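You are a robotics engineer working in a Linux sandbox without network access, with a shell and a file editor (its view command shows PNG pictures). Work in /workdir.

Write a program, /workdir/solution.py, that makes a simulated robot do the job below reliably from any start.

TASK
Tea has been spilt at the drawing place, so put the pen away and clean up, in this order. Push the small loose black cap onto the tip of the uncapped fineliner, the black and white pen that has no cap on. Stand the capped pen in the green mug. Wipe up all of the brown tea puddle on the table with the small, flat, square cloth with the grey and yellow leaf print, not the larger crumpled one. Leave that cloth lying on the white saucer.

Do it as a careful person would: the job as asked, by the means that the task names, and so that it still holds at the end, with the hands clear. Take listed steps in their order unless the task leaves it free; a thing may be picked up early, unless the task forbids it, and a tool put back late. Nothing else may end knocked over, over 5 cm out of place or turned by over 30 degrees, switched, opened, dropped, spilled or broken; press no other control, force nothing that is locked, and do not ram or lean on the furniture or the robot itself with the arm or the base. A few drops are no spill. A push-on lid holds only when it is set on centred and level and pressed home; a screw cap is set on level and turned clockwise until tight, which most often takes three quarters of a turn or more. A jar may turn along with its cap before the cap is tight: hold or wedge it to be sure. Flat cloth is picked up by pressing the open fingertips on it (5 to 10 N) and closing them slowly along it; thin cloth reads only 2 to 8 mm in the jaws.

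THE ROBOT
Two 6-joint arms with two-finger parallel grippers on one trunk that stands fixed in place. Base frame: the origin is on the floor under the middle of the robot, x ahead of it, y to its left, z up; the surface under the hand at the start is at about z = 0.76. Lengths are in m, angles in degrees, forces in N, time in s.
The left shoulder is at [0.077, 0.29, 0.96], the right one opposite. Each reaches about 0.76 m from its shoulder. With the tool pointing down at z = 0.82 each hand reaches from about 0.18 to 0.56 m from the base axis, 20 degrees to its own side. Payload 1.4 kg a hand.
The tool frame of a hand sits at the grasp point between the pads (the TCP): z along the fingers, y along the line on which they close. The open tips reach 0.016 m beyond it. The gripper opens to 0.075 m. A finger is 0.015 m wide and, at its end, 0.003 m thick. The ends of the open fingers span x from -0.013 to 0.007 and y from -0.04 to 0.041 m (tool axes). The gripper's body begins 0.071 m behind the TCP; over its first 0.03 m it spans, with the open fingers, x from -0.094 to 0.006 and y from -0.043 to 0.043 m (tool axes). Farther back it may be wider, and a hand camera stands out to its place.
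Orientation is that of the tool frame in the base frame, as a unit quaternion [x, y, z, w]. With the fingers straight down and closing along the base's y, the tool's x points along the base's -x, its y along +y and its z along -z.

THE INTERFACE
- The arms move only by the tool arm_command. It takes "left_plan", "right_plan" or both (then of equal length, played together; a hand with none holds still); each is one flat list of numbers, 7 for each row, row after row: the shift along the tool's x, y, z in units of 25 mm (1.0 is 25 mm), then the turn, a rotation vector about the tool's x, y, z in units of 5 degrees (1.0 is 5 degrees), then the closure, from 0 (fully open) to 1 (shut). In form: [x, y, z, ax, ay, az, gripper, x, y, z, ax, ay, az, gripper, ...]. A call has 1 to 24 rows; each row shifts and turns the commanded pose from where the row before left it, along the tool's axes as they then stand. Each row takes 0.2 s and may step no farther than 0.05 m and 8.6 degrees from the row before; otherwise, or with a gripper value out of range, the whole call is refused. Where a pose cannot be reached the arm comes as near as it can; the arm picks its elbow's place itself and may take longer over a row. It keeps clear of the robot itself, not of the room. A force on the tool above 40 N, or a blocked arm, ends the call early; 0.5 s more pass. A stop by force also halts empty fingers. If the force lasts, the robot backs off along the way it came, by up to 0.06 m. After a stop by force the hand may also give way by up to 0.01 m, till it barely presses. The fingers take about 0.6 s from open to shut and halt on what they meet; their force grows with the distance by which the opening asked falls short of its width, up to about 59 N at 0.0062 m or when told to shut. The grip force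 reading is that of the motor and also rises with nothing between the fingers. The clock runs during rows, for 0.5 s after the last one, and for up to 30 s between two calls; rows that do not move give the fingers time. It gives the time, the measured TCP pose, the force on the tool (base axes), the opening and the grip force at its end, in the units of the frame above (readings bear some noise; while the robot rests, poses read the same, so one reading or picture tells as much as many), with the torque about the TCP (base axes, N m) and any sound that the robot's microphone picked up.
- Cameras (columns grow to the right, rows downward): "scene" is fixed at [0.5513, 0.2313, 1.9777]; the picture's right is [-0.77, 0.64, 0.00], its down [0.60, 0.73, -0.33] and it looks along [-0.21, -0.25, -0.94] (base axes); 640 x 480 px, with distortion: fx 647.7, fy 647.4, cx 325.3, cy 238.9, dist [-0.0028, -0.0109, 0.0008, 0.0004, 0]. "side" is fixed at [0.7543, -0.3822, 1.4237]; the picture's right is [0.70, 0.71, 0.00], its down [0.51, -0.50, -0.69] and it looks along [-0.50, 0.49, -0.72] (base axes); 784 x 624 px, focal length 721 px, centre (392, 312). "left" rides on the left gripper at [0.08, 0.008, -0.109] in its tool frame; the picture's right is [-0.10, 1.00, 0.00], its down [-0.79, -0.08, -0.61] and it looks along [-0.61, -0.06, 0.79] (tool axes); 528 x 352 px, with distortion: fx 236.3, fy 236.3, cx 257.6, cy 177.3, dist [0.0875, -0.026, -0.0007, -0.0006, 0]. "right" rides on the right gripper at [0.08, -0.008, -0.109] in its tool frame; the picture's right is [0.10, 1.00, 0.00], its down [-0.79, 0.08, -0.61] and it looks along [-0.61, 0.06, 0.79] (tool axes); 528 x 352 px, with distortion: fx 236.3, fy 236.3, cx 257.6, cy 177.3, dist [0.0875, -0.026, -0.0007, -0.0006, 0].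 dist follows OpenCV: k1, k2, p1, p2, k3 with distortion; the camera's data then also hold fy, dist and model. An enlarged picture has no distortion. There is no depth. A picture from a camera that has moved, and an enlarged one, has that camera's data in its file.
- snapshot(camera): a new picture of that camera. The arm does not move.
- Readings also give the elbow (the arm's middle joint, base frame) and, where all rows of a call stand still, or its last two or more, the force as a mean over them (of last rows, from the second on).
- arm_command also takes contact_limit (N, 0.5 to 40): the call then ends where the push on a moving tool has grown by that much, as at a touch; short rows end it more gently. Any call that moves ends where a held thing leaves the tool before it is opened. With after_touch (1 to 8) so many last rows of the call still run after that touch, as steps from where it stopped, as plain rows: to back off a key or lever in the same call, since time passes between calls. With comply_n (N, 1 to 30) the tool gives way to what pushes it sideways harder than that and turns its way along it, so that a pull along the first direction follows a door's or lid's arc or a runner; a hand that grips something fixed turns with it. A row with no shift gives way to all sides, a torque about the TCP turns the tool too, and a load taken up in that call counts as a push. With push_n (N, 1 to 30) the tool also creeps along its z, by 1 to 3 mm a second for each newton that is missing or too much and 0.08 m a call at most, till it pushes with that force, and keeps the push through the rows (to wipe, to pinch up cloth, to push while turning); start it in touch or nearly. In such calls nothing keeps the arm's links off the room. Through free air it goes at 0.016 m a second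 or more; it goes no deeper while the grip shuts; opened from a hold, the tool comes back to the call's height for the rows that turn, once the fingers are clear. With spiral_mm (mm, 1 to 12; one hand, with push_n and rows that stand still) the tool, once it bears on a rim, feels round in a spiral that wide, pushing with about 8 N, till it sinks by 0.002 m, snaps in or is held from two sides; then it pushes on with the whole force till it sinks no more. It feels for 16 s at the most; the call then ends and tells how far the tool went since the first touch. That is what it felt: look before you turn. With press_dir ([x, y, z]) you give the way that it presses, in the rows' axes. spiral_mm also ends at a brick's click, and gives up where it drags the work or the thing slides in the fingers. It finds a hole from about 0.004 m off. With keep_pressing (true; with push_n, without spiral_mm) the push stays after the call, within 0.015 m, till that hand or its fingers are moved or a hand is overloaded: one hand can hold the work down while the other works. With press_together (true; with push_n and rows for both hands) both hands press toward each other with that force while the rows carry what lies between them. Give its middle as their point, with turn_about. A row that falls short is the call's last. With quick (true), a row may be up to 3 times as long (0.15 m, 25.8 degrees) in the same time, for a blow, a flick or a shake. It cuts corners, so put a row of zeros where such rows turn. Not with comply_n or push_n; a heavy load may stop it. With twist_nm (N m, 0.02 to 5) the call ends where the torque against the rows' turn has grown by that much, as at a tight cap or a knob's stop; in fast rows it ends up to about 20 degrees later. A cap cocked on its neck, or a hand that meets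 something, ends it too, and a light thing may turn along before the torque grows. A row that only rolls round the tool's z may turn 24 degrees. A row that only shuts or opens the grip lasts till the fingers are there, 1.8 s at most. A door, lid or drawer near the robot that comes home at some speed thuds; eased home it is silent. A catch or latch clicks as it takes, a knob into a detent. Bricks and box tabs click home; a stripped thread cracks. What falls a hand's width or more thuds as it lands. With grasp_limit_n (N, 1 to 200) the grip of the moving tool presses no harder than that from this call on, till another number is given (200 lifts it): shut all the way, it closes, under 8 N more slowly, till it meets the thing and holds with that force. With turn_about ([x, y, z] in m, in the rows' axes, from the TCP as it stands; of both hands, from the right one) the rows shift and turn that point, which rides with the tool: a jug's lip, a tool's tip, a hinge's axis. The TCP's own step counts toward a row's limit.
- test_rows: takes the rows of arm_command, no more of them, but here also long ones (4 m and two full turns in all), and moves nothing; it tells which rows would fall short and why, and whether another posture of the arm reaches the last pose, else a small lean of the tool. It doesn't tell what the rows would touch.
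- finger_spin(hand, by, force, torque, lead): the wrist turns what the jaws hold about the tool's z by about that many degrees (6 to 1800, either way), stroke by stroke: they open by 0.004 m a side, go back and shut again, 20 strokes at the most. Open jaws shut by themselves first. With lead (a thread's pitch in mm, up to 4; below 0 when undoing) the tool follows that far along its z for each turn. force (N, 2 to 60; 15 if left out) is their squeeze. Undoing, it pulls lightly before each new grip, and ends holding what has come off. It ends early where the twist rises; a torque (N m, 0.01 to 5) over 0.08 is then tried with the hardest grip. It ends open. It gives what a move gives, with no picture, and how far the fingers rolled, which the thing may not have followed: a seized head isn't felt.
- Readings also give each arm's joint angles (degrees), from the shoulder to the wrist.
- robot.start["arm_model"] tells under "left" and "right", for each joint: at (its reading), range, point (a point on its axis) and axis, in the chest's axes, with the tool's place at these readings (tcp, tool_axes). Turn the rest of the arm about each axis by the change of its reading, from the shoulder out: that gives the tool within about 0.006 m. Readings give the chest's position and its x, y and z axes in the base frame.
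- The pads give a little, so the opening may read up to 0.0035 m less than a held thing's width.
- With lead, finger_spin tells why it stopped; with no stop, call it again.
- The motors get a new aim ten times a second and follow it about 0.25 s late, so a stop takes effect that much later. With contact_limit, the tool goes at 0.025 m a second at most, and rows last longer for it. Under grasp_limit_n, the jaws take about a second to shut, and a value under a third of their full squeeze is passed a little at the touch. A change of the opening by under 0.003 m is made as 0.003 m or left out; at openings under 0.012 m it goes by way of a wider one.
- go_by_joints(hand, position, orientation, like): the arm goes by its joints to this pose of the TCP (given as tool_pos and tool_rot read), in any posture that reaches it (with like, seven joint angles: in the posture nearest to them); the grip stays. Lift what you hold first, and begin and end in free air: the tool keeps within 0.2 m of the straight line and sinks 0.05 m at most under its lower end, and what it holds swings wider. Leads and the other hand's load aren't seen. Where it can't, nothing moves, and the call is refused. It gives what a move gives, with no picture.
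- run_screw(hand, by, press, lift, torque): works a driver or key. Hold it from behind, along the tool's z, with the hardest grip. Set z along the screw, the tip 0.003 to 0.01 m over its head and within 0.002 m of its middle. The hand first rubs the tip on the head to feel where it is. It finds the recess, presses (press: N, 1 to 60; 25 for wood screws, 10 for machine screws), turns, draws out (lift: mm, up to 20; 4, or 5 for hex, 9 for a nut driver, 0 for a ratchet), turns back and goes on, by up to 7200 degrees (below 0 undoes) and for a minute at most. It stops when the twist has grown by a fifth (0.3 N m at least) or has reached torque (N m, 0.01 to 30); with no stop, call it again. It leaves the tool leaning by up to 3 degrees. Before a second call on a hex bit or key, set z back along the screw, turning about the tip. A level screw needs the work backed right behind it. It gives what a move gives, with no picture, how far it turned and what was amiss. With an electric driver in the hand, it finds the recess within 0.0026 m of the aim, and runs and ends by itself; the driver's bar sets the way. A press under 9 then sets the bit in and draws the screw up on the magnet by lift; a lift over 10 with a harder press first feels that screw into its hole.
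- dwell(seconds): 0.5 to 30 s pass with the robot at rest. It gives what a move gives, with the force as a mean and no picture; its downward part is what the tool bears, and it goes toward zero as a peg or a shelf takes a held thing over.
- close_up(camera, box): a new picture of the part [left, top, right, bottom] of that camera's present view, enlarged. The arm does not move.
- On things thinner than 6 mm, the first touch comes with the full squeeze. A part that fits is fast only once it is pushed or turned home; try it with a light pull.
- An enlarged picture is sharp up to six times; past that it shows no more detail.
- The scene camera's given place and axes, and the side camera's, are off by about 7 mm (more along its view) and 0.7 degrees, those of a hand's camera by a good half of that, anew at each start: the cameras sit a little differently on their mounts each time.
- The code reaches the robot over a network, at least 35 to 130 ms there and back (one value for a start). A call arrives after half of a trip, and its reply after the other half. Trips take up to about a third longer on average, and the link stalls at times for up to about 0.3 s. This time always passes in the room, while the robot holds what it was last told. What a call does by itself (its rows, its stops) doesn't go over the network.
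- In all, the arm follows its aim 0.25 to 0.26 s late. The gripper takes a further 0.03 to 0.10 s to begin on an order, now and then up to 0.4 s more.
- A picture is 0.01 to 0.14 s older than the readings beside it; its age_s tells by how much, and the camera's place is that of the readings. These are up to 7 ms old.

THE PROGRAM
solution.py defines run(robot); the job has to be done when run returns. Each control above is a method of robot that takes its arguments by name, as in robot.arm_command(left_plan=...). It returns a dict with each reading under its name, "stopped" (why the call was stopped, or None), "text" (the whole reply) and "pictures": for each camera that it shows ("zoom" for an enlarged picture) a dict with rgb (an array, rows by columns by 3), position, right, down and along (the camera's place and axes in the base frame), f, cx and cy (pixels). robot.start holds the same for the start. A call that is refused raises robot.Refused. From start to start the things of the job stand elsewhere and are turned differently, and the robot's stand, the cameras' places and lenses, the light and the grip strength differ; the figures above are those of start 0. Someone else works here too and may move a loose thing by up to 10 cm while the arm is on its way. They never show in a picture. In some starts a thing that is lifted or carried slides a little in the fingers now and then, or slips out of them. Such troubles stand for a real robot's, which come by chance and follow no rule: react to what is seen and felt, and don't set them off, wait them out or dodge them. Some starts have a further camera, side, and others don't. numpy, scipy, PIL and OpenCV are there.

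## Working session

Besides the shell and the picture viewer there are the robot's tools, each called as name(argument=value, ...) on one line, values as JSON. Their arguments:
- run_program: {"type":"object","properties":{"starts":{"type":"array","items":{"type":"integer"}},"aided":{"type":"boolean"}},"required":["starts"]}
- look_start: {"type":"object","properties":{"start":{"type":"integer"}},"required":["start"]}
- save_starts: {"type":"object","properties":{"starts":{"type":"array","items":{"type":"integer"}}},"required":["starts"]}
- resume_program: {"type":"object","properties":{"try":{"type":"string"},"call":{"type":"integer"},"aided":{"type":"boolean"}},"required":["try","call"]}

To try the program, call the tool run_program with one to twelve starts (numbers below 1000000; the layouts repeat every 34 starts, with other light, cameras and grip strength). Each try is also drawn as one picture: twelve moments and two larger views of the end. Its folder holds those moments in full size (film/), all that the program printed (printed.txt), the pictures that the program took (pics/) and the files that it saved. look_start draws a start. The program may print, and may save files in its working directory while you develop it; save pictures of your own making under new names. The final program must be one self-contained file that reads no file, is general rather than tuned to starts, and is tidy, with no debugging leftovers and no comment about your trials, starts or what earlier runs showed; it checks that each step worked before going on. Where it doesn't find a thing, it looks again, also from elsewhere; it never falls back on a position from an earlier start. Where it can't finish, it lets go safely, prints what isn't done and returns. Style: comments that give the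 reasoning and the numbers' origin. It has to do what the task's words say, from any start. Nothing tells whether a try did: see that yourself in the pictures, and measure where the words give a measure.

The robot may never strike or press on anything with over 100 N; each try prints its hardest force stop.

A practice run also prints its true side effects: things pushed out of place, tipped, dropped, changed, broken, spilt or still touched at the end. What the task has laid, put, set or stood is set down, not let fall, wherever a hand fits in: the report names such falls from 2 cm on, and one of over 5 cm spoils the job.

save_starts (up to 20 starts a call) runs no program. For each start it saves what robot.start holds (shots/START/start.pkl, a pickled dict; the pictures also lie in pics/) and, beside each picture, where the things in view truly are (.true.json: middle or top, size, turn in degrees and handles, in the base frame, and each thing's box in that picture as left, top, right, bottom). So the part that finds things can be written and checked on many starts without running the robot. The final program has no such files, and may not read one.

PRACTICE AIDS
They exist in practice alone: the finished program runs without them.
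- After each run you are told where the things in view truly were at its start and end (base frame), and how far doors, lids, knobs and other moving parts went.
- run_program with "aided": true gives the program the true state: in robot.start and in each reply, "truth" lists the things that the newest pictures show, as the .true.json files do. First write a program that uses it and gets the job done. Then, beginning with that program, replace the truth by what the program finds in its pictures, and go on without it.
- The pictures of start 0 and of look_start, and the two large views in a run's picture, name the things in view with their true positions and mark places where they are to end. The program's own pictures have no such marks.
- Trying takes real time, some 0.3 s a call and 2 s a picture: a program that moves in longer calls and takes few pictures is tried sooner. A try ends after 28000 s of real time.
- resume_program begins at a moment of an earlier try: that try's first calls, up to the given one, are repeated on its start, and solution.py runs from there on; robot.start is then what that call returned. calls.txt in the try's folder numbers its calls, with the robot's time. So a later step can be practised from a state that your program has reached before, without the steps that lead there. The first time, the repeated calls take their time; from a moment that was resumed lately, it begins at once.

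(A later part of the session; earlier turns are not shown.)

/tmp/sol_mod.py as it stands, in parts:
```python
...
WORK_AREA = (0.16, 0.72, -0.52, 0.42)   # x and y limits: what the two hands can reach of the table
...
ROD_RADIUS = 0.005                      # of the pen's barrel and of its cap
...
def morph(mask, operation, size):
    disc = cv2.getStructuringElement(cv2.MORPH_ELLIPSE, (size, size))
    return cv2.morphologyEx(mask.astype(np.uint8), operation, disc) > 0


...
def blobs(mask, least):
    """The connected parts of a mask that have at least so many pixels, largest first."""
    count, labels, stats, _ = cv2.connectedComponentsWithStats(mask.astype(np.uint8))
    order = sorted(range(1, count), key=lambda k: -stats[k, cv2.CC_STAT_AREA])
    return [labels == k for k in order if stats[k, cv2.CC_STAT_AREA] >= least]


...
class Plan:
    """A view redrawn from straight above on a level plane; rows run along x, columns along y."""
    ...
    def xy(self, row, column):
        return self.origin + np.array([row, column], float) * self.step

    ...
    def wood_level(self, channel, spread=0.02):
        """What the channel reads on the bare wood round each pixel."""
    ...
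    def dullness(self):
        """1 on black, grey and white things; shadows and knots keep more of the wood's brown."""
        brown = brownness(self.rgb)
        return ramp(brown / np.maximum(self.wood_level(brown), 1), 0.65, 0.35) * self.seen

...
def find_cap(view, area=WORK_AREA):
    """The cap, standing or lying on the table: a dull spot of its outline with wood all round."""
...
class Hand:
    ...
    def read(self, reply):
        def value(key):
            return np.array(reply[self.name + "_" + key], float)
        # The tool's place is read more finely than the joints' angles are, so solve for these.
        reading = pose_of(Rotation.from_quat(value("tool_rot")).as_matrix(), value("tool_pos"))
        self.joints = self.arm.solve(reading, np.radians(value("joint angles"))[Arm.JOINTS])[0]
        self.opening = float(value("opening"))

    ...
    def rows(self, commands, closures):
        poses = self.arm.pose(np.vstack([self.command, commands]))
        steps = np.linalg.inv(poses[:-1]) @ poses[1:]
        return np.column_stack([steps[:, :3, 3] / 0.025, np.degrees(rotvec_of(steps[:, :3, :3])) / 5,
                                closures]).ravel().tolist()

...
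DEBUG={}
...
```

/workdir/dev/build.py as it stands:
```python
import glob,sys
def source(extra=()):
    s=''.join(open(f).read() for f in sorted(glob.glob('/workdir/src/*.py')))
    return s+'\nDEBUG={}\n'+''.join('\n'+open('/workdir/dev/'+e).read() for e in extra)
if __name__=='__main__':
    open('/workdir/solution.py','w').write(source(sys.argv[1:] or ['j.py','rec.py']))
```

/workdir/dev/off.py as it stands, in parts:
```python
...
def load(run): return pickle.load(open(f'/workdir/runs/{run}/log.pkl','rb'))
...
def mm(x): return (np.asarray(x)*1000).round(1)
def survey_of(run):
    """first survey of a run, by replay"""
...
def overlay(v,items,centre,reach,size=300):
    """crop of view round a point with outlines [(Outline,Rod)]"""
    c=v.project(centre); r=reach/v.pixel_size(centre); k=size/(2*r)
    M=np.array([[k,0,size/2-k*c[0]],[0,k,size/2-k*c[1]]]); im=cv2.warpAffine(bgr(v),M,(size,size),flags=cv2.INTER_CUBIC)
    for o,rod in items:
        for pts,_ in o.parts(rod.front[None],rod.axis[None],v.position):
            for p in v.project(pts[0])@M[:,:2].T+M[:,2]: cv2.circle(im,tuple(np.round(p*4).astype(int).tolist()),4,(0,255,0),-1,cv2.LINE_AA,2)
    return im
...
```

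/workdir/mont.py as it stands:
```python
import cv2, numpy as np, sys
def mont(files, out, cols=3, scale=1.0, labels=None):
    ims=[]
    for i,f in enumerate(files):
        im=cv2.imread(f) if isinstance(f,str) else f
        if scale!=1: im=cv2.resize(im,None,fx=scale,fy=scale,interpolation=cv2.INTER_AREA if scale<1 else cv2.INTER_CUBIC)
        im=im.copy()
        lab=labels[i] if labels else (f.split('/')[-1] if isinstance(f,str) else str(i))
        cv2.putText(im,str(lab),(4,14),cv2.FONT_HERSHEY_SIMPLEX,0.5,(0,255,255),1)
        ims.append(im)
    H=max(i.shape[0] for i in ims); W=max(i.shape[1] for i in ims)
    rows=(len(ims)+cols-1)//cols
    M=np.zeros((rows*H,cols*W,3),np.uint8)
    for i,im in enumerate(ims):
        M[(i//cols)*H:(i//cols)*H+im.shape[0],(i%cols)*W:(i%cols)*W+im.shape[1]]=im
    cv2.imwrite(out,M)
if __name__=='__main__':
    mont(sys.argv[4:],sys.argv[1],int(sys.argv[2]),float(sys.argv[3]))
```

run_program(starts=[200,201,202,232,233,205,206,207])

```text
start 200: the program ran to its end; ended at 436 s after 271 calls; force stops 0; side effects: none; picture: runs/024_start200/film.png
truly, at the start (base frame, m): 0.5 mm fineliner pen middle [0.466, 0.134, 0.765], turned -99.0 degrees; mug top [0.55, -0.15, 0.767], turned -90.0 degrees; leaf print cloth middle [0.492, 0.213, 0.763], its own corners [[0.447, 0.265, 0.762], [0.442, 0.255, 0.766], [0.538, 0.256, 0.766], [0.543, 0.254, 0.762]], 55% lying open; saucer middle [0.368, -0.162, 0.769], turned -113.0 degrees; pen cap middle [0.389, 0.05, 0.779], turned -90.0 degrees; pressed cranesbill middle [0.393, 0.326, 0.773], turned -90.0 degrees; pressed rock rose middle [0.373, 0.356, 0.773], turned -90.0 degrees; pressed flowering sprig middle [0.493, 0.338, 0.773], turned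 -90.0 degrees; pressed dandelion leaf middle [0.421, 0.385, 0.773], turned -90.0 degrees; flower press board middle [0.446, 0.381, 0.766], turned -91.0 degrees; mug middle [0.55, -0.168, 0.807], turned -90.0 degrees; blotting board middle [0.454, 0.388, 0.772], turned -90.0 degrees; round glass cup middle [0.607, 0.264, 0.794], turned -48.0 degrees; pressed seed head middle [0.394, 0.445, 0.773], turned -90.0 degrees; magnifying glass middle [0.45, -0.379, 0.764], turned -90.0 degrees; lemongrass bunch middle [0.642, 0.199, 0.875], turned -90.0 degrees
truly, at the end (base frame, m): 0.5 mm fineliner pen middle [0.538, -0.162, 0.824], turned -63.0 degrees; mug top [0.55, -0.15, 0.767], turned -90.0 degrees; leaf print cloth middle [0.366, -0.164, 0.782], its own corners [[0.368, -0.125, 0.769], [0.355, -0.111, 0.777], [0.406, -0.171, 0.771], [0.399, -0.182, 0.767]], 23% lying open; saucer middle [0.368, -0.162, 0.769], turned -113.0 degrees; pressed seed head middle [0.394, 0.445, 0.773], turned -90.0 degrees; pressed rock rose middle [0.373, 0.356, 0.773], turned -90.0 degrees; mobile phone middle [0.447, 0.553, 0.764], turned -89.0 degrees; pressed dandelion middle [0.448, 0.457, 0.773], turned -90.0 degrees; pressed dandelion leaf middle [0.421, 0.385, 0.773], turned -90.0 degrees; 0.3 mm fineliner pen middle [0.465, 0.64, 0.765], turned -101.0 degrees; blotting board middle [0.454, 0.388, 0.772], turned -90.0 degrees; pressed cranesbill middle [0.393, 0.326, 0.773], turned -90.0 degrees; flower press board middle [0.446, 0.381, 0.766], turned -91.0 degrees; magnifying glass middle [0.5, 0.608, 0.764], turned -5.0 degrees; magnifying glass middle [0.468, -0.387, 0.764], turned -92.0 degrees; pencil middle [0.491, 0.645, 0.764], turned 79.0 degrees
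truly, parts that move: phone side button slides from 0 (shut) to 1 (open) mm: -0 at the start, -0 to -0 on the way, -0 at the end; ink pad lid turns from 0 (shut) to 170 (open) degrees: -0 at the start, -0 to -0 on the way, -0 at the end
[21 35s] While capping the pen, the cap has been moved.
[33 51s] While capping the pen, the cap has been moved.
[60 86s] While capping the pen, the fingers missed the cap.
[88 124s] While capping the pen, the fingers missed the cap.
[119 166s] INJECT drop cap [387.4  38.1 822. ]
[122 175s] While capping the pen, the cap slipped out of the right hand.
Not done: nothing
[271 435s] tea [0, 0] cpu 77

start 201: the program ran to its end; ended at 1121 s after 941 calls; force stops 0; side effects: none; picture: runs/024_start201/film.png
truly, at the start (base frame, m): 0.5 mm fineliner pen middle [0.416, 0.084, 0.765], turned -99.0 degrees; mug top [0.474, -0.256, 0.767], turned 19.0 degrees; leaf print cloth middle [0.442, 0.163, 0.763], its own corners [[0.397, 0.215, 0.762], [0.392, 0.205, 0.766], [0.488, 0.206, 0.766], [0.493, 0.204, 0.762]], 55% lying open; saucer middle [0.316, -0.17, 0.769], turned 70.0 degrees; pen cap middle [0.339, 0.0, 0.779], turned -90.0 degrees; pressed cranesbill middle [0.343, 0.276, 0.773], turned -90.0 degrees; pressed rock rose middle [0.323, 0.306, 0.773], turned -90.0 degrees; pressed flowering sprig middle [0.443, 0.288, 0.773], turned -90.0 degrees; mug middle [0.491, -0.25, 0.807], turned 19.0 degrees; pressed dandelion leaf middle [0.371, 0.335, 0.773], turned -90.0 degrees; flower press board middle [0.396, 0.331, 0.766], turned -91.0 degrees; blotting board middle [0.404, 0.338, 0.772], turned -90.0 degrees; round glass cup middle [0.557, 0.214, 0.794], turned -48.0 degrees; lemongrass bunch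 middle [0.592, 0.149, 0.875], turned -90.0 degrees; pressed seed head middle [0.344, 0.395, 0.773], turned -90.0 degrees; lemongrass vase middle [0.622, 0.122, 0.796], turned -90.0 degrees
truly, at the end (base frame, m): 0.5 mm fineliner pen middle [0.395, 0.01, 0.765], turned 131.0 degrees; mug top [0.474, -0.256, 0.767], turned 19.0 degrees; leaf print cloth middle [0.314, -0.172, 0.777], its own corners [[0.32, -0.134, 0.767], [0.308, -0.134, 0.767], [0.365, -0.146, 0.778], [0.363, -0.152, 0.776]], 31% lying open; saucer middle [0.316, -0.17, 0.769], turned 70.0 degrees; pressed seed head middle [0.344, 0.395, 0.773], turned -90.0 degrees; mobile phone middle [0.397, 0.503, 0.764], turned -89.0 degrees; 0.3 mm fineliner pen middle [0.415, 0.59, 0.765], turned -101.0 degrees; pressed dandelion middle [0.398, 0.407, 0.773], turned -90.0 degrees; magnifying glass middle [0.4, -0.429, 0.764], turned -90.0 degrees; pressed rock rose middle [0.323, 0.306, 0.773], turned -90.0 degrees; magnifying glass middle [0.45, 0.558, 0.764], turned -5.0 degrees; pressed dandelion leaf middle [0.371, 0.335, 0.773], turned -90.0 degrees; pencil middle [0.441, 0.595, 0.764], turned 79.0 degrees; blotting board middle [0.404, 0.338, 0.772], turned -90.0 degrees; flower press board middle [0.396, 0.331, 0.766], turned -91.0 degrees; pen cap middle [0.471, 0.579, 0.766], turned -101.0 degrees
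truly, parts that move: phone side button slides from 0 (shut) to 1 (open) mm: -0 at the start, -0 to -0 on the way, -0 at the end; teapot plunger slides from 0 (shut) to 45 (open) mm: -0 at the start, -0 to -0 on the way, -0 at the end; ink pad lid turns from 0 (shut) to 170 (open) degrees: -0 at the start, -0 to -0 on the way, -0 at the end
[33 59s] While capping the pen, the cap has been moved.
[79 123s] INJECT drop cap [370.3 -32.5 856. ]
[82 127s] While capping the pen, the cap slipped out of the right hand.
[156 212s]   entry failed [ 1.4  1.  -0.1]
[183 237s]   entry failed [ 1.4  0.5 -0. ]
[237 288s]   entry failed [1.2 1.3 0.2]
[280 326s]   entry failed [ 1.4  0.4 -0.5]
[294 359s] While capping the pen, the cap did not go on.
[362 432s]   entry failed [6.9 8.4 2.5]
[393 462s]   entry failed [25.7 13.   1. ]
[443 511s]   entry failed [-9.8 -9.9 -1.7]
[488 553s] While capping the pen, the pen is not seen where the hand should hold it.
[543 609s]   entry failed [8.  5.2 4.3]
[571 636s]   entry failed [22.2  8.6 -1.3]
[602 666s]   entry failed [ 6.1  4.3 -1.4]
[650 710s]   entry failed [6.1 5.  2.6]
[664 743s] While capping the pen, the cap did not go on.
[746 830s]   entry failed [1.5 1.7 1.8]
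[782 864s]   entry failed [1.5 0.3 1.7]
[824 902s]   entry failed [ 1.4  0.1 -1.2]
[860 936s]   entry failed [ 9.5 -4.4  2.6]
[863 941s] While capping the pen, the cap did not go on.
Not done: capping the pen, standing the pen in the mug
[941 1120s] tea [291, 0] cpu 152

start 202: the program ran to its end; ended at 293 s after 165 calls; force stops 0; side effects: none; picture: runs/024_start202/film.png
truly, at the start (base frame, m): 0.5 mm fineliner pen middle [0.416, 0.034, 0.765], turned -99.0 degrees; leaf print cloth middle [0.442, 0.113, 0.763], its own corners [[0.397, 0.165, 0.762], [0.392, 0.155, 0.766], [0.488, 0.156, 0.766], [0.493, 0.154, 0.762]], 55% lying open; saucer middle [0.317, -0.204, 0.769], turned -60.0 degrees; mug middle [0.47, -0.254, 0.807], turned 84.0 degrees; pressed seed head middle [0.344, 0.345, 0.773], turned -90.0 degrees; pen cap middle [0.339, -0.05, 0.779], turned -90.0 degrees; mobile phone middle [0.397, 0.453, 0.764], turned -89.0 degrees; pressed dandelion middle [0.398, 0.357, 0.773], turned -90.0 degrees; pressed dandelion leaf middle [0.371, 0.285, 0.773], turned -90.0 degrees; pressed rock rose middle [0.323, 0.256, 0.773], turned -90.0 degrees; 0.3 mm fineliner pen middle [0.415, 0.54, 0.765], turned -101.0 degrees; blotting board middle [0.404, 0.288, 0.772], turned -90.0 degrees; magnifying glass middle [0.45, 0.508, 0.764], turned -5.0 degrees; flower press board middle [0.396, 0.281, 0.766], turned -91.0 degrees; pressed daisy middle [0.473, 0.334, 0.774], turned -90.0 degrees; pencil middle [0.441, 0.545, 0.764], turned 79.0 degrees
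truly, at the end (base frame, m): 0.5 mm fineliner pen middle [0.461, -0.286, 0.824], turned -20.0 degrees; mug top [0.468, -0.272, 0.767], turned 84.0 degrees; leaf print cloth middle [0.316, -0.205, 0.783], its own corners [[0.32, -0.182, 0.767], [0.327, -0.157, 0.775], [0.352, -0.224, 0.772], [0.349, -0.234, 0.773]], 22% lying open; saucer middle [0.317, -0.204, 0.769], turned -60.0 degrees; magnifying glass middle [0.4, -0.479, 0.764], turned -90.0 degrees; mobile phone middle [0.397, 0.453, 0.764], turned -89.0 degrees; pressed seed head middle [0.344, 0.345, 0.773], turned -90.0 degrees; pen cap middle [0.446, -0.306, 0.875], turned -59.0 degrees; pressed dandelion middle [0.398, 0.357, 0.773], turned -90.0 degrees; pressed rock rose middle [0.323, 0.256, 0.773], turned -90.0 degrees; pressed dandelion leaf middle [0.371, 0.285, 0.773], turned -90.0 degrees; pencil middle [0.489, -0.65, 0.764], turned -90.0 degrees; blotting board middle [0.404, 0.288, 0.772], turned -90.0 degrees; flower press board middle [0.396, 0.281, 0.766], turned -91.0 degrees; pressed daisy middle [0.473, 0.334, 0.774], turned -90.0 degrees; mug middle [0.47, -0.254, 0.807], turned 84.0 degrees
truly, parts that move: ink pad lid turns from 0 (shut) to 170 (open) degrees: -0 at the start, -0 to -0 on the way, -0 at the end
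[17 26s] INJECT drop pen [404.8  20.  806.6]
[20 33s] While capping the pen, the pen slipped out of the left hand.
Not done: nothing
[165 292s] tea [43, 0] cpu 48

start 232: the program ran to its end; ended at 310 s after 178 calls; force stops 0; side effects: none; picture: runs/024_start232/film.png
truly, at the start (base frame, m): 0.5 mm fineliner pen middle [0.466, 0.084, 0.765], turned -99.0 degrees; mug top [0.549, -0.167, 0.767], turned -91.0 degrees; leaf print cloth middle [0.492, 0.163, 0.763], its own corners [[0.447, 0.215, 0.762], [0.442, 0.205, 0.766], [0.538, 0.206, 0.766], [0.543, 0.204, 0.762]], 55% lying open; saucer middle [0.386, -0.288, 0.769], turned 19.0 degrees; pressed seed head middle [0.394, 0.395, 0.773], turned -90.0 degrees; pressed rock rose middle [0.373, 0.306, 0.773], turned -90.0 degrees; pressed dandelion middle [0.448, 0.407, 0.773], turned -90.0 degrees; mobile phone middle [0.447, 0.503, 0.764], turned -89.0 degrees; pressed dandelion leaf middle [0.421, 0.335, 0.773], turned -90.0 degrees; blotting board middle [0.454, 0.338, 0.772], turned -90.0 degrees; pen cap middle [0.389, 0.0, 0.779], turned -90.0 degrees; flower press board middle [0.446, 0.331, 0.766], turned -91.0 degrees; pressed cranesbill middle [0.393, 0.276, 0.773], turned -90.0 degrees; 0.3 mm fineliner pen middle [0.465, 0.59, 0.765], turned -101.0 degrees; magnifying glass middle [0.5, 0.558, 0.764], turned -5.0 degrees; mug middle [0.549, -0.185, 0.807], turned -91.0 degrees
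truly, at the end (base frame, m): 0.5 mm fineliner pen middle [0.54, -0.17, 0.821], turned 99.0 degrees; mug top [0.549, -0.167, 0.767], turned -91.0 degrees; leaf print cloth middle [0.384, -0.287, 0.78], its own corners [[0.394, -0.276, 0.767], [0.371, -0.256, 0.768], [0.441, -0.291, 0.781], [0.438, -0.298, 0.777]], 27% lying open; saucer middle [0.386, -0.288, 0.769], turned 19.0 degrees; pressed seed head middle [0.394, 0.395, 0.773], turned -90.0 degrees; mobile phone middle [0.447, 0.503, 0.764], turned -89.0 degrees; 0.3 mm fineliner pen middle [0.465, 0.59, 0.765], turned -101.0 degrees; magnifying glass middle [0.45, -0.429, 0.764], turned -90.0 degrees; pressed dandelion middle [0.448, 0.407, 0.773], turned -90.0 degrees; pressed rock rose middle [0.373, 0.306, 0.773], turned -90.0 degrees; magnifying glass middle [0.5, 0.558, 0.764], turned -5.0 degrees; pressed dandelion leaf middle [0.421, 0.335, 0.773], turned -90.0 degrees; pencil middle [0.491, 0.595, 0.764], turned 79.0 degrees; blotting board middle [0.454, 0.338, 0.772], turned -90.0 degrees; flower press board middle [0.446, 0.331, 0.766], turned -91.0 degrees; pressed cranesbill middle [0.393, 0.276, 0.773], turned -90.0 degrees
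truly, parts that move: phone side button slides from 0 (shut) to 1 (open) mm: -0 at the start, -0 to -0 on the way, -0 at the end; ink pad lid turns from 0 (shut) to 170 (open) degrees: -0 at the start, -0 to -0 on the way, -0 at the end
[48 69s] INJECT drop pen [402.9 -10.8 872.7]
[51 73s] While capping the pen, the pen slipped out of the left hand.
Not done: nothing
[178 309s] tea [402, 0] cpu 57

start 233: the program ran to its end; ended at 297 s after 176 calls; force stops 0; side effects: none; picture: runs/024_start233/film.png
truly, at the start (base frame, m): 0.5 mm fineliner pen middle [0.466, 0.034, 0.765], turned -99.0 degrees; leaf print cloth middle [0.492, 0.113, 0.763], its own corners [[0.447, 0.165, 0.762], [0.442, 0.155, 0.766], [0.538, 0.156, 0.766], [0.543, 0.154, 0.762]], 55% lying open; saucer middle [0.384, -0.319, 0.769], turned 75.0 degrees; pressed seed head middle [0.394, 0.345, 0.773], turned -90.0 degrees; pressed dandelion middle [0.448, 0.357, 0.773], turned -90.0 degrees; mobile phone middle [0.447, 0.453, 0.764], turned -89.0 degrees; pressed rock rose middle [0.373, 0.256, 0.773], turned -90.0 degrees; pen cap middle [0.389, -0.05, 0.779], turned -90.0 degrees; pressed dandelion leaf middle [0.421, 0.285, 0.773], turned -90.0 degrees; blotting board middle [0.454, 0.288, 0.772], turned -90.0 degrees; flower press board middle [0.446, 0.281, 0.766], turned -91.0 degrees; 0.3 mm fineliner pen middle [0.465, 0.54, 0.765], turned -101.0 degrees; pressed cranesbill middle [0.393, 0.226, 0.773], turned -90.0 degrees; magnifying glass middle [0.5, 0.508, 0.764], turned -5.0 degrees; mug middle [0.531, -0.328, 0.807], turned -118.0 degrees; pressed daisy middle [0.523, 0.333, 0.774], turned -90.0 degrees
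truly, at the end (base frame, m): 0.5 mm fineliner pen middle [0.55, -0.33, 0.837], turned -55.0 degrees; mug top [0.54, -0.312, 0.767], turned -118.0 degrees; leaf print cloth middle [0.378, -0.317, 0.781], its own corners [[0.348, -0.299, 0.772], [0.349, -0.283, 0.783], [0.431, -0.303, 0.779], [0.432, -0.305, 0.776]], 23% lying open; saucer middle [0.384, -0.319, 0.769], turned 75.0 degrees; magnifying glass middle [0.45, -0.479, 0.764], turned -90.0 degrees; mobile phone middle [0.447, 0.453, 0.764], turned -89.0 degrees; pressed seed head middle [0.394, 0.345, 0.773], turned -90.0 degrees; pressed dandelion middle [0.448, 0.357, 0.773], turned -90.0 degrees; pressed rock rose middle [0.373, 0.256, 0.773], turned -90.0 degrees; pressed dandelion leaf middle [0.421, 0.285, 0.773], turned -90.0 degrees; blotting board middle [0.454, 0.288, 0.772], turned -90.0 degrees; flower press board middle [0.446, 0.281, 0.766], turned -91.0 degrees; pencil middle [0.539, -0.65, 0.764], turned -90.0 degrees; mug middle [0.531, -0.328, 0.807], turned -118.0 degrees; pressed cranesbill middle [0.393, 0.226, 0.773], turned -90.0 degrees; pressed daisy middle [0.523, 0.333, 0.774], turned -90.0 degrees
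truly, parts that move: ink pad lid turns from 0 (shut) to 170 (open) degrees: -0 at the start, -0 to -0 on the way, -0 at the end
[84 116s] INJECT drop capped pen [392.1 -77.1 850.4]
[87 123s] While standing the pen in the mug, the capped pen slipped out of the right hand.
Not done: nothing
[176 297s] tea [473, 0] cpu 49

start 205: the program ran to its end; ended at 322 s after 190 calls; force stops 0; side effects: none; picture: runs/024_start205/film.png
truly, at the start (base frame, m): 0.5 mm fineliner pen middle [0.416, 0.034, 0.765], turned -99.0 degrees; leaf print cloth middle [0.442, 0.113, 0.763], its own corners [[0.397, 0.165, 0.762], [0.392, 0.155, 0.766], [0.488, 0.156, 0.766], [0.493, 0.154, 0.762]], 55% lying open; saucer middle [0.336, -0.322, 0.769], turned 139.0 degrees; pressed seed head middle [0.344, 0.345, 0.773], turned -90.0 degrees; pressed dandelion middle [0.398, 0.357, 0.773], turned -90.0 degrees; mobile phone middle [0.397, 0.453, 0.764], turned -89.0 degrees; mug middle [0.484, -0.224, 0.807], turned -90.0 degrees; pressed dandelion leaf middle [0.371, 0.285, 0.773], turned -90.0 degrees; pressed rock rose middle [0.323, 0.256, 0.773], turned -90.0 degrees; blotting board middle [0.404, 0.288, 0.772], turned -90.0 degrees; flower press board middle [0.396, 0.281, 0.766], turned -91.0 degrees; 0.3 mm fineliner pen middle [0.415, 0.54, 0.765], turned -101.0 degrees; magnifying glass middle [0.45, 0.508, 0.764], turned -5.0 degrees; pen cap middle [0.339, -0.05, 0.779], turned -90.0 degrees; pressed daisy middle [0.473, 0.334, 0.774], turned -90.0 degrees; pressed cranesbill middle [0.343, 0.226, 0.773], turned -90.0 degrees
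truly, at the end (base frame, m): 0.5 mm fineliner pen middle [0.476, -0.218, 0.823], turned -134.0 degrees; mug top [0.484, -0.206, 0.767], turned -90.0 degrees; leaf print cloth middle [0.333, -0.321, 0.781], its own corners [[0.375, -0.319, 0.772], [0.37, -0.311, 0.767], [0.358, -0.365, 0.775], [0.368, -0.347, 0.773]], 23% lying open; saucer middle [0.336, -0.322, 0.769], turned 139.0 degrees; mobile phone middle [0.397, 0.453, 0.764], turned -89.0 degrees; pressed seed head middle [0.344, 0.345, 0.773], turned -90.0 degrees; magnifying glass middle [0.4, -0.479, 0.764], turned -90.0 degrees; pressed dandelion middle [0.398, 0.357, 0.773], turned -90.0 degrees; pressed rock rose middle [0.323, 0.256, 0.773], turned -90.0 degrees; pressed dandelion leaf middle [0.371, 0.285, 0.773], turned -90.0 degrees; blotting board middle [0.404, 0.288, 0.772], turned -90.0 degrees; flower press board middle [0.396, 0.281, 0.766], turned -91.0 degrees; pencil middle [0.489, -0.65, 0.764], turned -90.0 degrees; pressed daisy middle [0.473, 0.334, 0.774], turned -90.0 degrees; pressed cranesbill middle [0.343, 0.226, 0.773], turned -90.0 degrees; pen cap middle [0.46, -0.238, 0.874], turned -60.0 degrees
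truly, parts that move: ink pad lid turns from 0 (shut) to 170 (open) degrees: -0 at the start, -0 to -0 on the way, -0 at the end
[116 172s] INJECT drop cloth [437.3 139.3 834.2]
[119 179s] While wiping up the tea, the cloth slipped out of the right hand.
Not done: nothing
[190 321s] tea [102, 0] cpu 52

start 206: the program ran to its end; ended at 340 s after 179 calls; force stops 0; side effects: none; picture: runs/024_start206/film.png
truly, at the start (base frame, m): 0.5 mm fineliner pen middle [0.416, 0.134, 0.765], turned -99.0 degrees; mug top [0.475, -0.105, 0.767], turned 0.0 degrees; leaf print cloth middle [0.442, 0.213, 0.763], its own corners [[0.397, 0.265, 0.762], [0.392, 0.255, 0.766], [0.488, 0.256, 0.766], [0.493, 0.254, 0.762]], 55% lying open; saucer middle [0.426, -0.222, 0.769], turned -90.0 degrees; mug middle [0.493, -0.105, 0.807], turned 0.0 degrees; pen cap middle [0.339, 0.05, 0.779], turned -90.0 degrees; pressed seed head middle [0.344, 0.445, 0.773], turned -90.0 degrees; pressed rock rose middle [0.323, 0.356, 0.773], turned -90.0 degrees; pressed dandelion middle [0.398, 0.457, 0.773], turned -90.0 degrees; pressed dandelion leaf middle [0.371, 0.385, 0.773], turned -90.0 degrees; blotting board middle [0.404, 0.388, 0.772], turned -90.0 degrees; pressed cranesbill middle [0.343, 0.326, 0.773], turned -90.0 degrees; flower press board middle [0.396, 0.381, 0.766], turned -91.0 degrees; mobile phone middle [0.397, 0.553, 0.764], turned -89.0 degrees; pressed daisy middle [0.473, 0.434, 0.774], turned -90.0 degrees; magnifying glass middle [0.4, -0.379, 0.764], turned -90.0 degrees
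truly, at the end (base frame, m): 0.5 mm fineliner pen middle [0.471, -0.119, 0.823], turned -28.0 degrees; mug top [0.475, -0.105, 0.767], turned 0.0 degrees; leaf print cloth middle [0.424, -0.226, 0.782], its own corners [[0.442, -0.245, 0.768], [0.429, -0.213, 0.768], [0.457, -0.254, 0.773], [0.449, -0.26, 0.773]], 21% lying open; saucer middle [0.426, -0.222, 0.769], turned -90.0 degrees; pressed seed head middle [0.344, 0.445, 0.773], turned -90.0 degrees; pressed dandelion middle [0.398, 0.457, 0.773], turned -90.0 degrees; pressed rock rose middle [0.323, 0.356, 0.773], turned -90.0 degrees; mobile phone middle [0.397, 0.553, 0.764], turned -89.0 degrees; pressed dandelion leaf middle [0.371, 0.385, 0.773], turned -90.0 degrees; blotting board middle [0.404, 0.388, 0.772], turned -90.0 degrees; flower press board middle [0.396, 0.381, 0.766], turned -91.0 degrees; 0.3 mm fineliner pen middle [0.415, 0.64, 0.765], turned -101.0 degrees; pressed cranesbill middle [0.343, 0.326, 0.773], turned -90.0 degrees; magnifying glass middle [0.45, 0.608, 0.764], turned -5.0 degrees; magnifying glass middle [0.4, -0.379, 0.764], turned -90.0 degrees; pressed daisy middle [0.473, 0.434, 0.774], turned -90.0 degrees
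[118 199s] INJECT drop cloth [444.9 -16.  821.7]
[121 203s] While wiping up the tea, the cloth slipped out of the right hand.
Not done: nothing
[179 339s] tea [35, 0] cpu 53

start 207: the program ran to its end; ended at 311 s after 208 calls; force stops 0; side effects: none; picture: runs/024_start207/film.png
truly, at the start (base frame, m): 0.5 mm fineliner pen middle [0.466, 0.034, 0.765], turned -99.0 degrees; mug top [0.544, -0.281, 0.767], turned 113.0 degrees; leaf print cloth middle [0.492, 0.113, 0.763], its own corners [[0.447, 0.165, 0.762], [0.442, 0.155, 0.766], [0.538, 0.156, 0.766], [0.543, 0.154, 0.762]], 55% lying open; saucer middle [0.378, -0.309, 0.769], turned -74.0 degrees; pressed seed head middle [0.394, 0.345, 0.773], turned -90.0 degrees; pen cap middle [0.389, -0.05, 0.779], turned -90.0 degrees; pressed dandelion middle [0.448, 0.357, 0.773], turned -90.0 degrees; mug middle [0.537, -0.265, 0.807], turned 113.0 degrees; mobile phone middle [0.447, 0.453, 0.764], turned -89.0 degrees; pressed rock rose middle [0.373, 0.256, 0.773], turned -90.0 degrees; pressed dandelion leaf middle [0.421, 0.285, 0.773], turned -90.0 degrees; blotting board middle [0.454, 0.288, 0.772], turned -90.0 degrees; 0.3 mm fineliner pen middle [0.465, 0.54, 0.765], turned -101.0 degrees; flower press board middle [0.446, 0.281, 0.766], turned -91.0 degrees; magnifying glass middle [0.5, 0.508, 0.764], turned -5.0 degrees; pressed cranesbill middle [0.393, 0.226, 0.773], turned -90.0 degrees
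truly, at the end (base frame, m): 0.5 mm fineliner pen middle [0.558, -0.362, 0.765], turned 133.0 degrees; mug top [0.544, -0.282, 0.767], turned 112.0 degrees; leaf print cloth middle [0.378, -0.306, 0.779], its own corners [[0.348, -0.288, 0.767], [0.365, -0.268, 0.773], [0.429, -0.279, 0.782], [0.423, -0.313, 0.775]], 29% lying open; saucer middle [0.378, -0.309, 0.769], turned -74.0 degrees; 0.3 mm fineliner pen middle [0.465, 0.54, 0.765], turned -101.0 degrees; mobile phone middle [0.447, 0.453, 0.764], turned -89.0 degrees; magnifying glass middle [0.45, -0.479, 0.764], turned -90.0 degrees; pressed seed head middle [0.394, 0.345, 0.773], turned -90.0 degrees; magnifying glass middle [0.5, 0.508, 0.764], turned -5.0 degrees; pencil middle [0.491, 0.545, 0.764], turned 79.0 degrees; pressed dandelion middle [0.448, 0.357, 0.773], turned -90.0 degrees; lavender sketch middle [0.494, 0.648, 0.76], its own corners [[0.416, 0.74, 0.76], [0.386, 0.595, 0.76], [0.572, 0.556, 0.76], [0.602, 0.701, 0.76]], 100% lying open; pen cap middle [0.521, 0.529, 0.766], turned -101.0 degrees; pressed rock rose middle [0.373, 0.256, 0.773], turned -90.0 degrees; pressed dandelion leaf middle [0.421, 0.285, 0.773], turned -90.0 degrees; pen cap middle [0.518, -0.401, 0.765], turned -46.0 degrees
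truly, parts that move: phone side button slides from 0 (shut) to 1 (open) mm: -0 at the start, -0 to -0 on the way, -0 at the end; ink pad lid turns from 0 (shut) to 170 (open) degrees: -0 at the start, -0 to -0 on the way, -0 at the end
[36 56s] INJECT drop cap [ 372.1 -118.6  873.9]
[39 63s] While capping the pen, the cap slipped out of the right hand.
[137 189s] While standing the pen in the mug, the pen is not seen in the mug.
[150 189s] While standing the pen in the mug, the capped pen lies out of reach.
[151 189s] While standing the pen in the mug, the capped pen lies out of reach.
[152 189s] While standing the pen in the mug, the capped pen lies out of reach.
[153 189s] While standing the pen in the mug, the capped pen lies out of reach.
[154 189s] While standing the pen in the mug, the capped pen lies out of reach.
Not done: standing the pen in the mug
[208 310s] tea [0, 0] cpu 59
```

```bash
cd /workdir; head -24 runs/024_start200/fine.txt | cut -c1-150; head -12 runs/024_start201/fine.txt | cut -c1-150; cat > dev/crops.py <<'E'
import sys,pickle,os; sys.path.insert(0,'/workdir')
from mont import mont
import cv2
ims=[];lab=[]
for run in sys.argv[3:]:
    run,_,rng=run.partition(':'); lo,hi=map(int,rng.split('-')) if rng else (0,10**6)
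    for l,im in pickle.load(open(f'/workdir/runs/{run}/crops.pkl','rb')):
        if lo<=int(l.split()[0])<=hi and os.environ.get('K','') in l: ims.append(cv2.resize(im,(int(sys.argv[2]),)*2,interpolation=cv2.INTER_AREA)); lab.append(run.split('start')[1]+':'+l)
mont(ims,'/workdir/v/a.png',int(sys.argv[1]),labels=lab)
E
K=cap python3 dev/crops.py 7 190 024_start200:0-160 024_start201:0-120 024_start207:0-80
```

```text
[10 17s] pick pen loc True (256, 343) moved [ 0.1 -0.1] 0.3deg c 0.62
[12 19s] pick pen loc True (205, 279) moved [0.  0.1] 0.2deg c 0.64
[21 35s] pick cap loc True (274, 324) moved [ -2.3 -16.7] 0.0deg c 0.18
[21 35s] While capping the pen, the cap has been moved.
[33 51s] pick cap loc True (271, 314) moved [ -2.7 -16.4] 0.0deg c 0.18
[33 51s] While capping the pen, the cap has been moved.
[45 68s] pick cap loc True (328, 413) moved [-0.6 -1. ] 0.4deg c 0.36
[47 70s] pick cap loc True (233, 315) moved [ 0.7 -0.2] 1.1deg c 0.41
[60 86s] While capping the pen, the fingers missed the cap.
[73 106s] pick cap loc True (299, 385) moved [-0.3 -0.4] 0.8deg c 0.38
[75 108s] pick cap loc True (234, 319) moved [ 0.4 -0.9] 0.2deg c 0.38
[88 124s] While capping the pen, the fingers missed the cap.
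[101 144s] pick cap loc True (295, 370) moved [-0.  -0.1] 0.0deg c 0.69
[106 150s] pick cap loc True (257, 322) moved [-0.1 -0.3] 0.0deg c 0.76
[119 166s] meeting (array([1.16, 3.85, 1.97, 2.37, 2.35, 1.8 , 3.14, 1.81, 1.46, 1.65, 1.03, 1.5 , 2.07, 1.61]), array([1.89, 2.77, 1.03, 1.15, 2.86, 
[119 166s] INJECT drop cap
[122 175s] While capping the pen, the cap slipped out of the right hand.
[134 195s] pick cap loc True (278, 375) moved [-0.2 -0.2] 0.0deg c 0.69
[138 200s] pick cap loc True (249, 326) moved [-0.  -0.2] 0.0deg c 0.73
[150 215s] meeting (array([2.23, 3.33, 3.07, 2.21, 3.55, 2.94, 2.96, 3.07, 2.02, 3.2 , 2.45, 2.33, 1.98, 2.97]), array([2.44, 2.06, 1.04, 1.16, 1.56, 
[159 228s]  | cap [-1.  -0.4 -0.3] 0.1 c0.73 | cap [1.3 0.1 0.9] 0.0 c0.49 | cap [1.3 0.2 0.9] 0.1 c0.49 | pen [-2.9 -0.2 -0.8] 0.2 c0.44
[159 228s]  | pen [-2.6 -0.3 -0.8] 0.6 c0.43
[159 228s] seen [-37.7  -2.5  -1.5] 29.4deg 
[166 234s]  | cap [-0.  -0.  -0.1] 0.1 c0.77 | cap [1.3 0.1 1.2] 0.0 c0.51 | pen [ 2.  -0.1  0.2] 0.3 c0.68
[12 18s] pick pen loc True (310, 416) moved [ 0.3 -0.2] 0.1deg c 0.58
[16 23s] pick pen loc True (245, 326) moved [0.  0.2] 0.1deg c 0.62
[33 59s] pick cap loc True (49, 78) moved [-1.2 23.6] 0.0deg c 0.10
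[33 59s] While capping the pen, the cap has been moved.
[45 72s] pick pen loc True (293, 376) moved [0.1 0.1] 0.2deg c 0.71
[47 75s] pick pen loc True (271, 307) moved [ 0.1 -0. ] 0.0deg c 0.68
[64 100s] pick cap loc True (324, 411) moved [-0.4 -0. ] 0.4deg c 0.68
[69 106s] pick cap loc True (207, 289) moved [-0.1 -0.2] 0.6deg c 0.67
[78 118s] meeting (array([1.97, 3.18, 1.11, 2.43, 2.51, 1.27, 3.29, 2.29, 1.01, 2.51, 1.53, 1.01, 2.27, 1.77]), array([1.86, 3.62, 1.07, 1.06, 3.1 , 1
[79 123s] INJECT drop cap
[82 127s] While capping the pen, the cap slipped out of the right hand.
[96 147s] pick cap loc True (350, 426) moved [-0.1 -0.1] 0.3deg c 0.76
```

View /workdir/v/a.png

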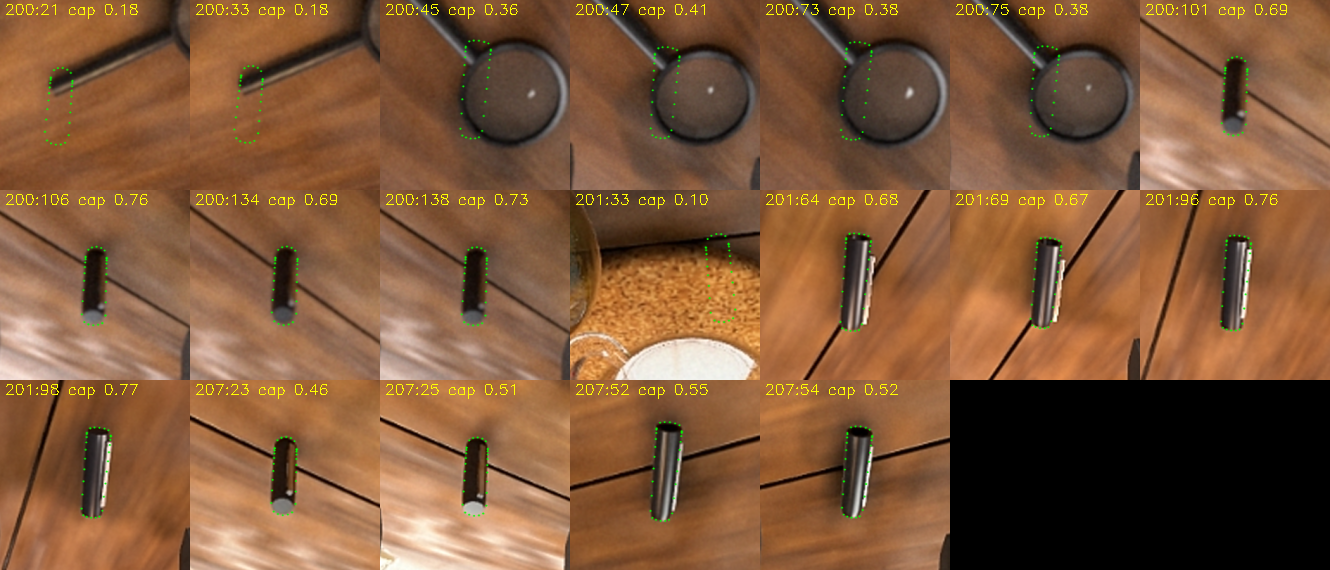

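```bash
cd /workdir; cat > dev/t23.py <<'E'
exec(open('/workdir/dev/off.py').read())
def true_cap(k):
    k=int(k)%34
    for kk in (k,k+204):
        for f in glob.glob(f'/workdir/shots/{kk}/pics/*.true.json'):
            J=json.load(open(f)); J=J if isinstance(J,list) else J.get('things',J)
            for t in J:
                if t['name']=='pen cap' and 'centre' in t and t['centre'][1]<0.2: return np.array(t['centre'])
ims=[];lab=[]
for run in sorted(r for r in os.listdir('runs') if r[:3] in sys.argv[1:]):
    v=survey_of(run); DEBUG['caps']=[]; c=find_cap(v); T=true_cap(run.split('start')[1])
    print(run,None if c is None else (mm(c.middle-T)[:2],c.stands),[(s,'T' if np.linalg.norm(m-T)<0.035 else m[:2].round(2).tolist(),int(r.stands)) for s,m,r,_ in DEBUG['caps'] if s>0.15])
    ims.append(overlay(v,[],T,0.04,170)); lab.append(run[-3:])
mont(ims,'v/a.png',8,labels=lab)
E
python3 dev/t23.py 020 023 024
```

```text
020_start101 (array([10.1,  7.9]), np.True_) [(0.19, [0.72, 0.41], 0), (0.62, 'T', 1), (0.35, 'T', 0)]
020_start102 (array([ 5.2, -1. ]), np.True_) [(0.41, 'T', 1), (0.28, 'T', 0)]
020_start103 (array([1.4, 7.9]), np.True_) [(0.49, 'T', 1), (0.23, 'T', 0)]
020_start104 (array([22.5, -6.6]), np.True_) [(0.56, 'T', 1)]
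020_start105 (array([  9.5, -16. ]), np.True_) [(0.17, [0.39, 0.41], 0), (0.62, 'T', 1), (0.27, 'T', 0)]
020_start106 (array([10. , -7.2]), np.True_) [(0.24, [0.41, -0.47], 0), (0.83, 'T', 1), (0.77, 'T', 0), (0.46, [0.39, -0.41], 0), (0.43, [0.43, -0.41], 0)]
020_start107 (array([-1.3,  4.5]), np.True_) [(0.44, 'T', 1), (0.23, 'T', 0)]
020_start108 (array([17.6,  0.1]), np.True_) [(0.27, [0.42, -0.41], 1), (0.22, [0.42, -0.41], 0), (0.51, 'T', 1), (0.26, 'T', 0), (0.25, [0.43, -0.36], 0)]
023_start319 (array([ 0. , -3.4]), np.True_) [(0.19, [0.7, 0.39], 0), (0.57, 'T', 1), (0.24, 'T', 0)]
023_start320 (array([ 6.7, -7.2]), np.True_) [(0.4, [0.7, 0.37], 0), (0.23, [0.36, -0.41], 0), (0.54, 'T', 1), (0.17, 'T', 0), (0.17, [0.53, 0.26], 1), (0.17, [0.54, 0.28], 0)]
023_start322 (array([-6.3, -7.7]), np.True_) [(0.33, [0.44, -0.42], 0), (0.27, [0.44, -0.46], 1), (0.28, [0.44, -0.46], 0), (0.39, 'T', 1), (0.16, 'T', 0)]
023_start323 (array([ 4.7, -0.9]), np.True_) [(0.39, [0.46, -0.46], 0), (0.46, 'T', 1), (0.3, 'T', 0), (0.22, [0.45, -0.5], 1), (0.25, [0.45, -0.51], 0)]
023_start324 (array([ 4.3, -5.9]), np.True_) [(0.65, 'T', 1)]
023_start326 (array([3. , 7.3]), np.True_) [(0.41, 'T', 1), (0.23, 'T', 0)]
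023_start327 (array([ 6.9, -9.1]), np.True_) [(0.28, [0.41, -0.37], 0), (0.21, [0.4, -0.42], 1), (0.21, [0.4, -0.42], 0), (0.64, 'T', 1), (0.24, 'T', 0), (0.36, [0.52, 0.14], 1)]
023_start329 (array([-2.4,  4.4]), np.True_) [(0.51, 'T', 1), (0.25, 'T', 0)]
023_start330 (array([11.6, 16.5]), np.True_) [(0.53, 'T', 1)]
023_start331 (array([8.9, 3.6]), np.True_) [(0.57, 'T', 1), (0.17, [0.42, -0.42], 0)]
023_start332 (array([-2.8,  3. ]), np.True_) [(0.4, 'T', 1), (0.27, 'T', 0)]
023_start333 (array([ 5.9, -1.7]), np.True_) [(0.17, [0.26, 0.38], 1), (0.21, [0.4, -0.42], 1), (0.61, 'T', 1)]
024_start200 (array([  60.5, -467.4]), np.True_) [(0.28, [0.46, -0.37], 0), (0.3, [0.45, -0.42], 1), (0.23, [0.45, -0.42], 0), (0.27, 'T', 1), (0.22, 'T', 0)]
024_start201 (array([263.5, 277.6]), np.True_) [(0.21, [0.41, -0.41], 0), (0.2, [0.26, -0.08], 1), (0.35, [0.6, 0.28], 1), (0.19, [0.6, 0.27], 0), (0.29, 'T', 1)]
024_start202 (array([ -8.8, -13.7]), np.True_) [(0.31, [0.4, -0.48], 0), (0.4, 'T', 1), (0.19, 'T', 0), (0.35, [0.39, -0.45], 0)]
024_start205 (array([-4.9, 17.5]), np.True_) [(0.23, [0.4, -0.49], 1), (0.19, [0.4, -0.49], 0), (0.51, 'T', 1), (0.25, 'T', 0), (0.22, [0.41, -0.45], 0)]
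024_start206 (array([-3.5,  4.1]), np.True_) [(0.24, [0.4, -0.36], 0), (0.53, 'T', 1), (0.31, 'T', 0), (0.2, [0.4, -0.4], 1), (0.18, [0.4, -0.4], 0)]
024_start207 (array([-13.7,  -8.6]), np.True_) [(0.29, 'T', 1)]
024_start232 (array([20.3, -7.5]), np.True_) [(0.7, 'T', 1), (0.25, 'T', 0)]
024_start233 (array([  1.3, -12. ]), np.True_) [(0.28, [0.46, -0.48], 0), (0.67, 'T', 1), (0.21, 'T', 0), (0.19, [0.45, -0.51], 1), (0.34, [0.45, -0.44], 0)]
```

View /workdir/v/a.png

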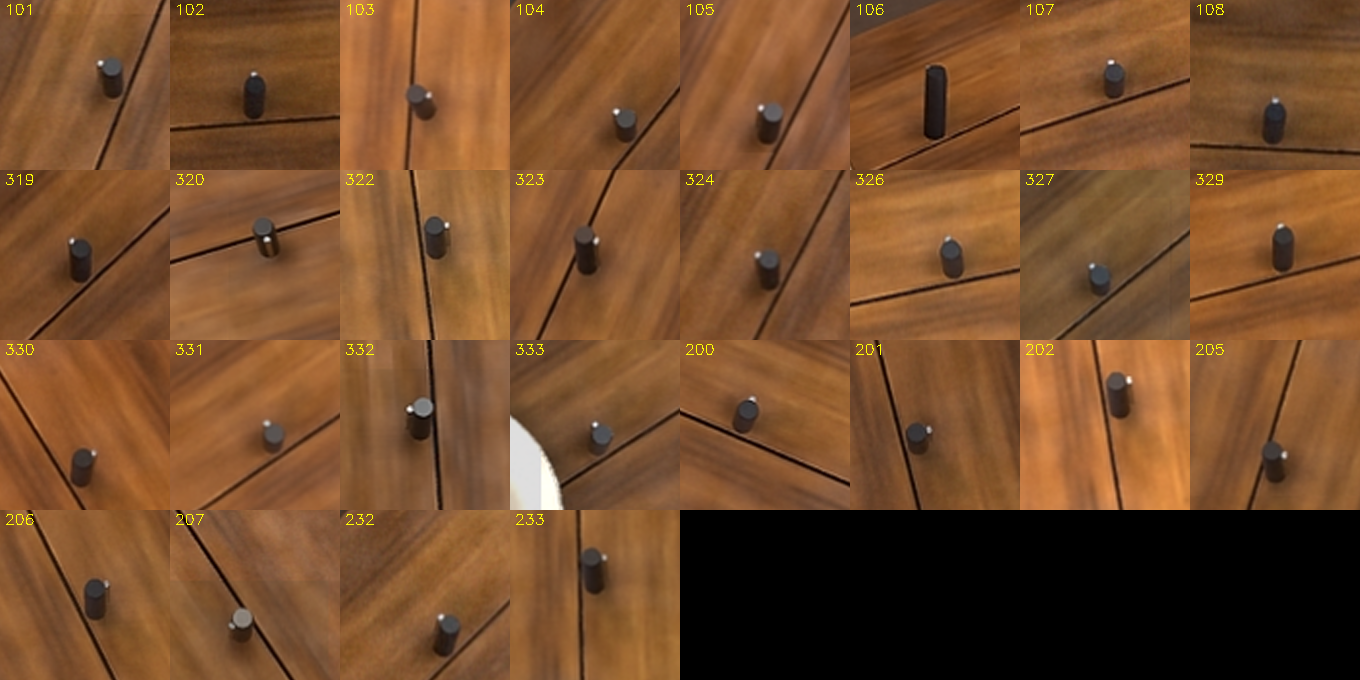

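```bash
cd /workdir; cat > dev/t24.py <<'E'
exec(open('/workdir/dev/t23.py').read().split('ims=[]')[0])
ims=[];lab=[];rows=[]
for run in sorted(r for r in os.listdir('runs') if r[:3] in sys.argv[1:]):
    if not os.path.exists(f'runs/{run}/log.pkl'): continue
    try: v=survey_of(run)
    except Exception as e: continue
    T=true_cap(run.split('start')[1])
    plan=Plan(v,WORK_AREA,ROD_RADIUS); lighter=plan.light-plan.wood_level(plan.light)
    foreign=(plan.dullness()>0.5)|(plan.redness<0.6*plan.wood_level(plan.redness))|(np.abs(lighter)>0.7)
    f4=morph(foreign,cv2.MORPH_OPEN,3)
    dull=morph(plan.dullness()>0.5,cv2.MORPH_OPEN,7)
    for spot in blobs(dull,55):
        if spot.sum()>750: continue
        r,c=np.nonzero(spot); xy=plan.xy(r.mean(),c.mean()); t=np.linalg.norm(xy-T[:2])<0.035
        ring=morph(spot,cv2.MORPH_DILATE,37)&~morph(spot,cv2.MORPH_DILATE,13)
        out=int((f4|~plan.seen)[ring].sum())
        if t or out<200:
            rows.append((t,out,int(spot.sum()),round(float(np.median(lighter[spot])),2),run[-3:],xy.round(2).tolist()))
            if (t and out>10) or (not t and out<120):
                i,j=int(r.mean()),int(c.mean()); s=np.s_[max(i-35,0):i+35,max(j-35,0):j+35]
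                a=bgr(plan.rgb[s]); b=a.copy(); b[f4[s]]=(255,0,0); b[spot[s]]=(0,255,0)
                ims.append(cv2.resize(np.hstack([a,b]),(280,140))); lab.append(f'{run[-3:]} {"T" if t else "F"} {out}')
print('true',[r[1:4] for r in rows if r[0]])
print('false',sorted(r[1:] for r in rows if not r[0])[:25])
mont(ims[:30],'v/a.png',5,labels=lab[:30])
E
python3 dev/t24.py 018 020 021 022 023 024
```

```text
true [(0, 121, -0.47), (3, 90, -0.31), (0, 64, -0.22), (0, 98, -0.14), (0, 74, 0.12), (0, 90, -0.26), (0, 100, -0.52), (0, 77, 0.07), (0, 101, -0.07), (0, 111, -0.53), (0, 79, -0.28), (0, 79, -0.04), (14, 83, 0.08), (0, 395, -0.72), (0, 95, -0.3), (0, 121, -0.51), (0, 141, -0.49), (8, 77, -0.09), (0, 142, -0.59), (0, 128, -0.67), (7, 94, -0.06), (0, 119, -0.46), (0, 108, -0.12), (0, 144, -0.66), (0, 81, -0.43), (0, 74, -0.09), (16, 107, 0.38), (0, 85, 0.02), (0, 85, -0.33), (0, 82, -0.3), (0, 123, -0.49), (0, 101, -0.31), (0, 130, -0.56), (0, 70, 0.4), (13, 94, -0.15), (0, 169, -0.54)]
false [(0, 74, -0.12, '327', [0.53, 0.14]), (0, 121, 0.42, 'rt2', [0.72, 0.33]), (0, 142, -1.02, '101', [0.71, 0.41]), (2, 161, 0.94, 'rt2', [0.48, 0.0]), (10, 64, 0.65, '206', [0.72, -0.31]), (10, 92, 0.74, '202', [0.72, -0.42]), (19, 295, -0.02, '207', [0.48, 0.42]), (24, 607, 0.98, '324', [0.54, -0.04]), (27, 151, 0.56, 'rt2', [0.63, 0.34]), (27, 641, 0.96, '232', [0.56, -0.05]), (29, 197, 0.76, '320', [0.72, 0.12]), (33, 412, 0.86, 'rt9', [0.72, -0.0]), (36, 367, 0.82, '322', [0.72, -0.03]), (39, 328, -0.3, '207', [0.37, 0.41]), (40, 649, 0.63, '206', [0.63, -0.51]), (47, 149, -1.18, '319', [0.69, 0.39]), (55, 241, -0.21, '105', [0.39, 0.41]), (61, 141, -0.42, '200', [0.45, -0.43]), (63, 145, -0.61, '205', [0.4, -0.5]), (64, 91, -0.27, '323', [0.45, -0.51]), (70, 156, -0.91, '106',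 [0.43, -0.41]), (72, 82, -0.65, '320', [0.36, -0.43]), (72, 89, -0.5, '333', [0.4, -0.42]), (72, 246, -0.49, '106', [0.39, -0.41]), (74, 71, -0.03, 'rt9', [0.44, -0.4])]
```

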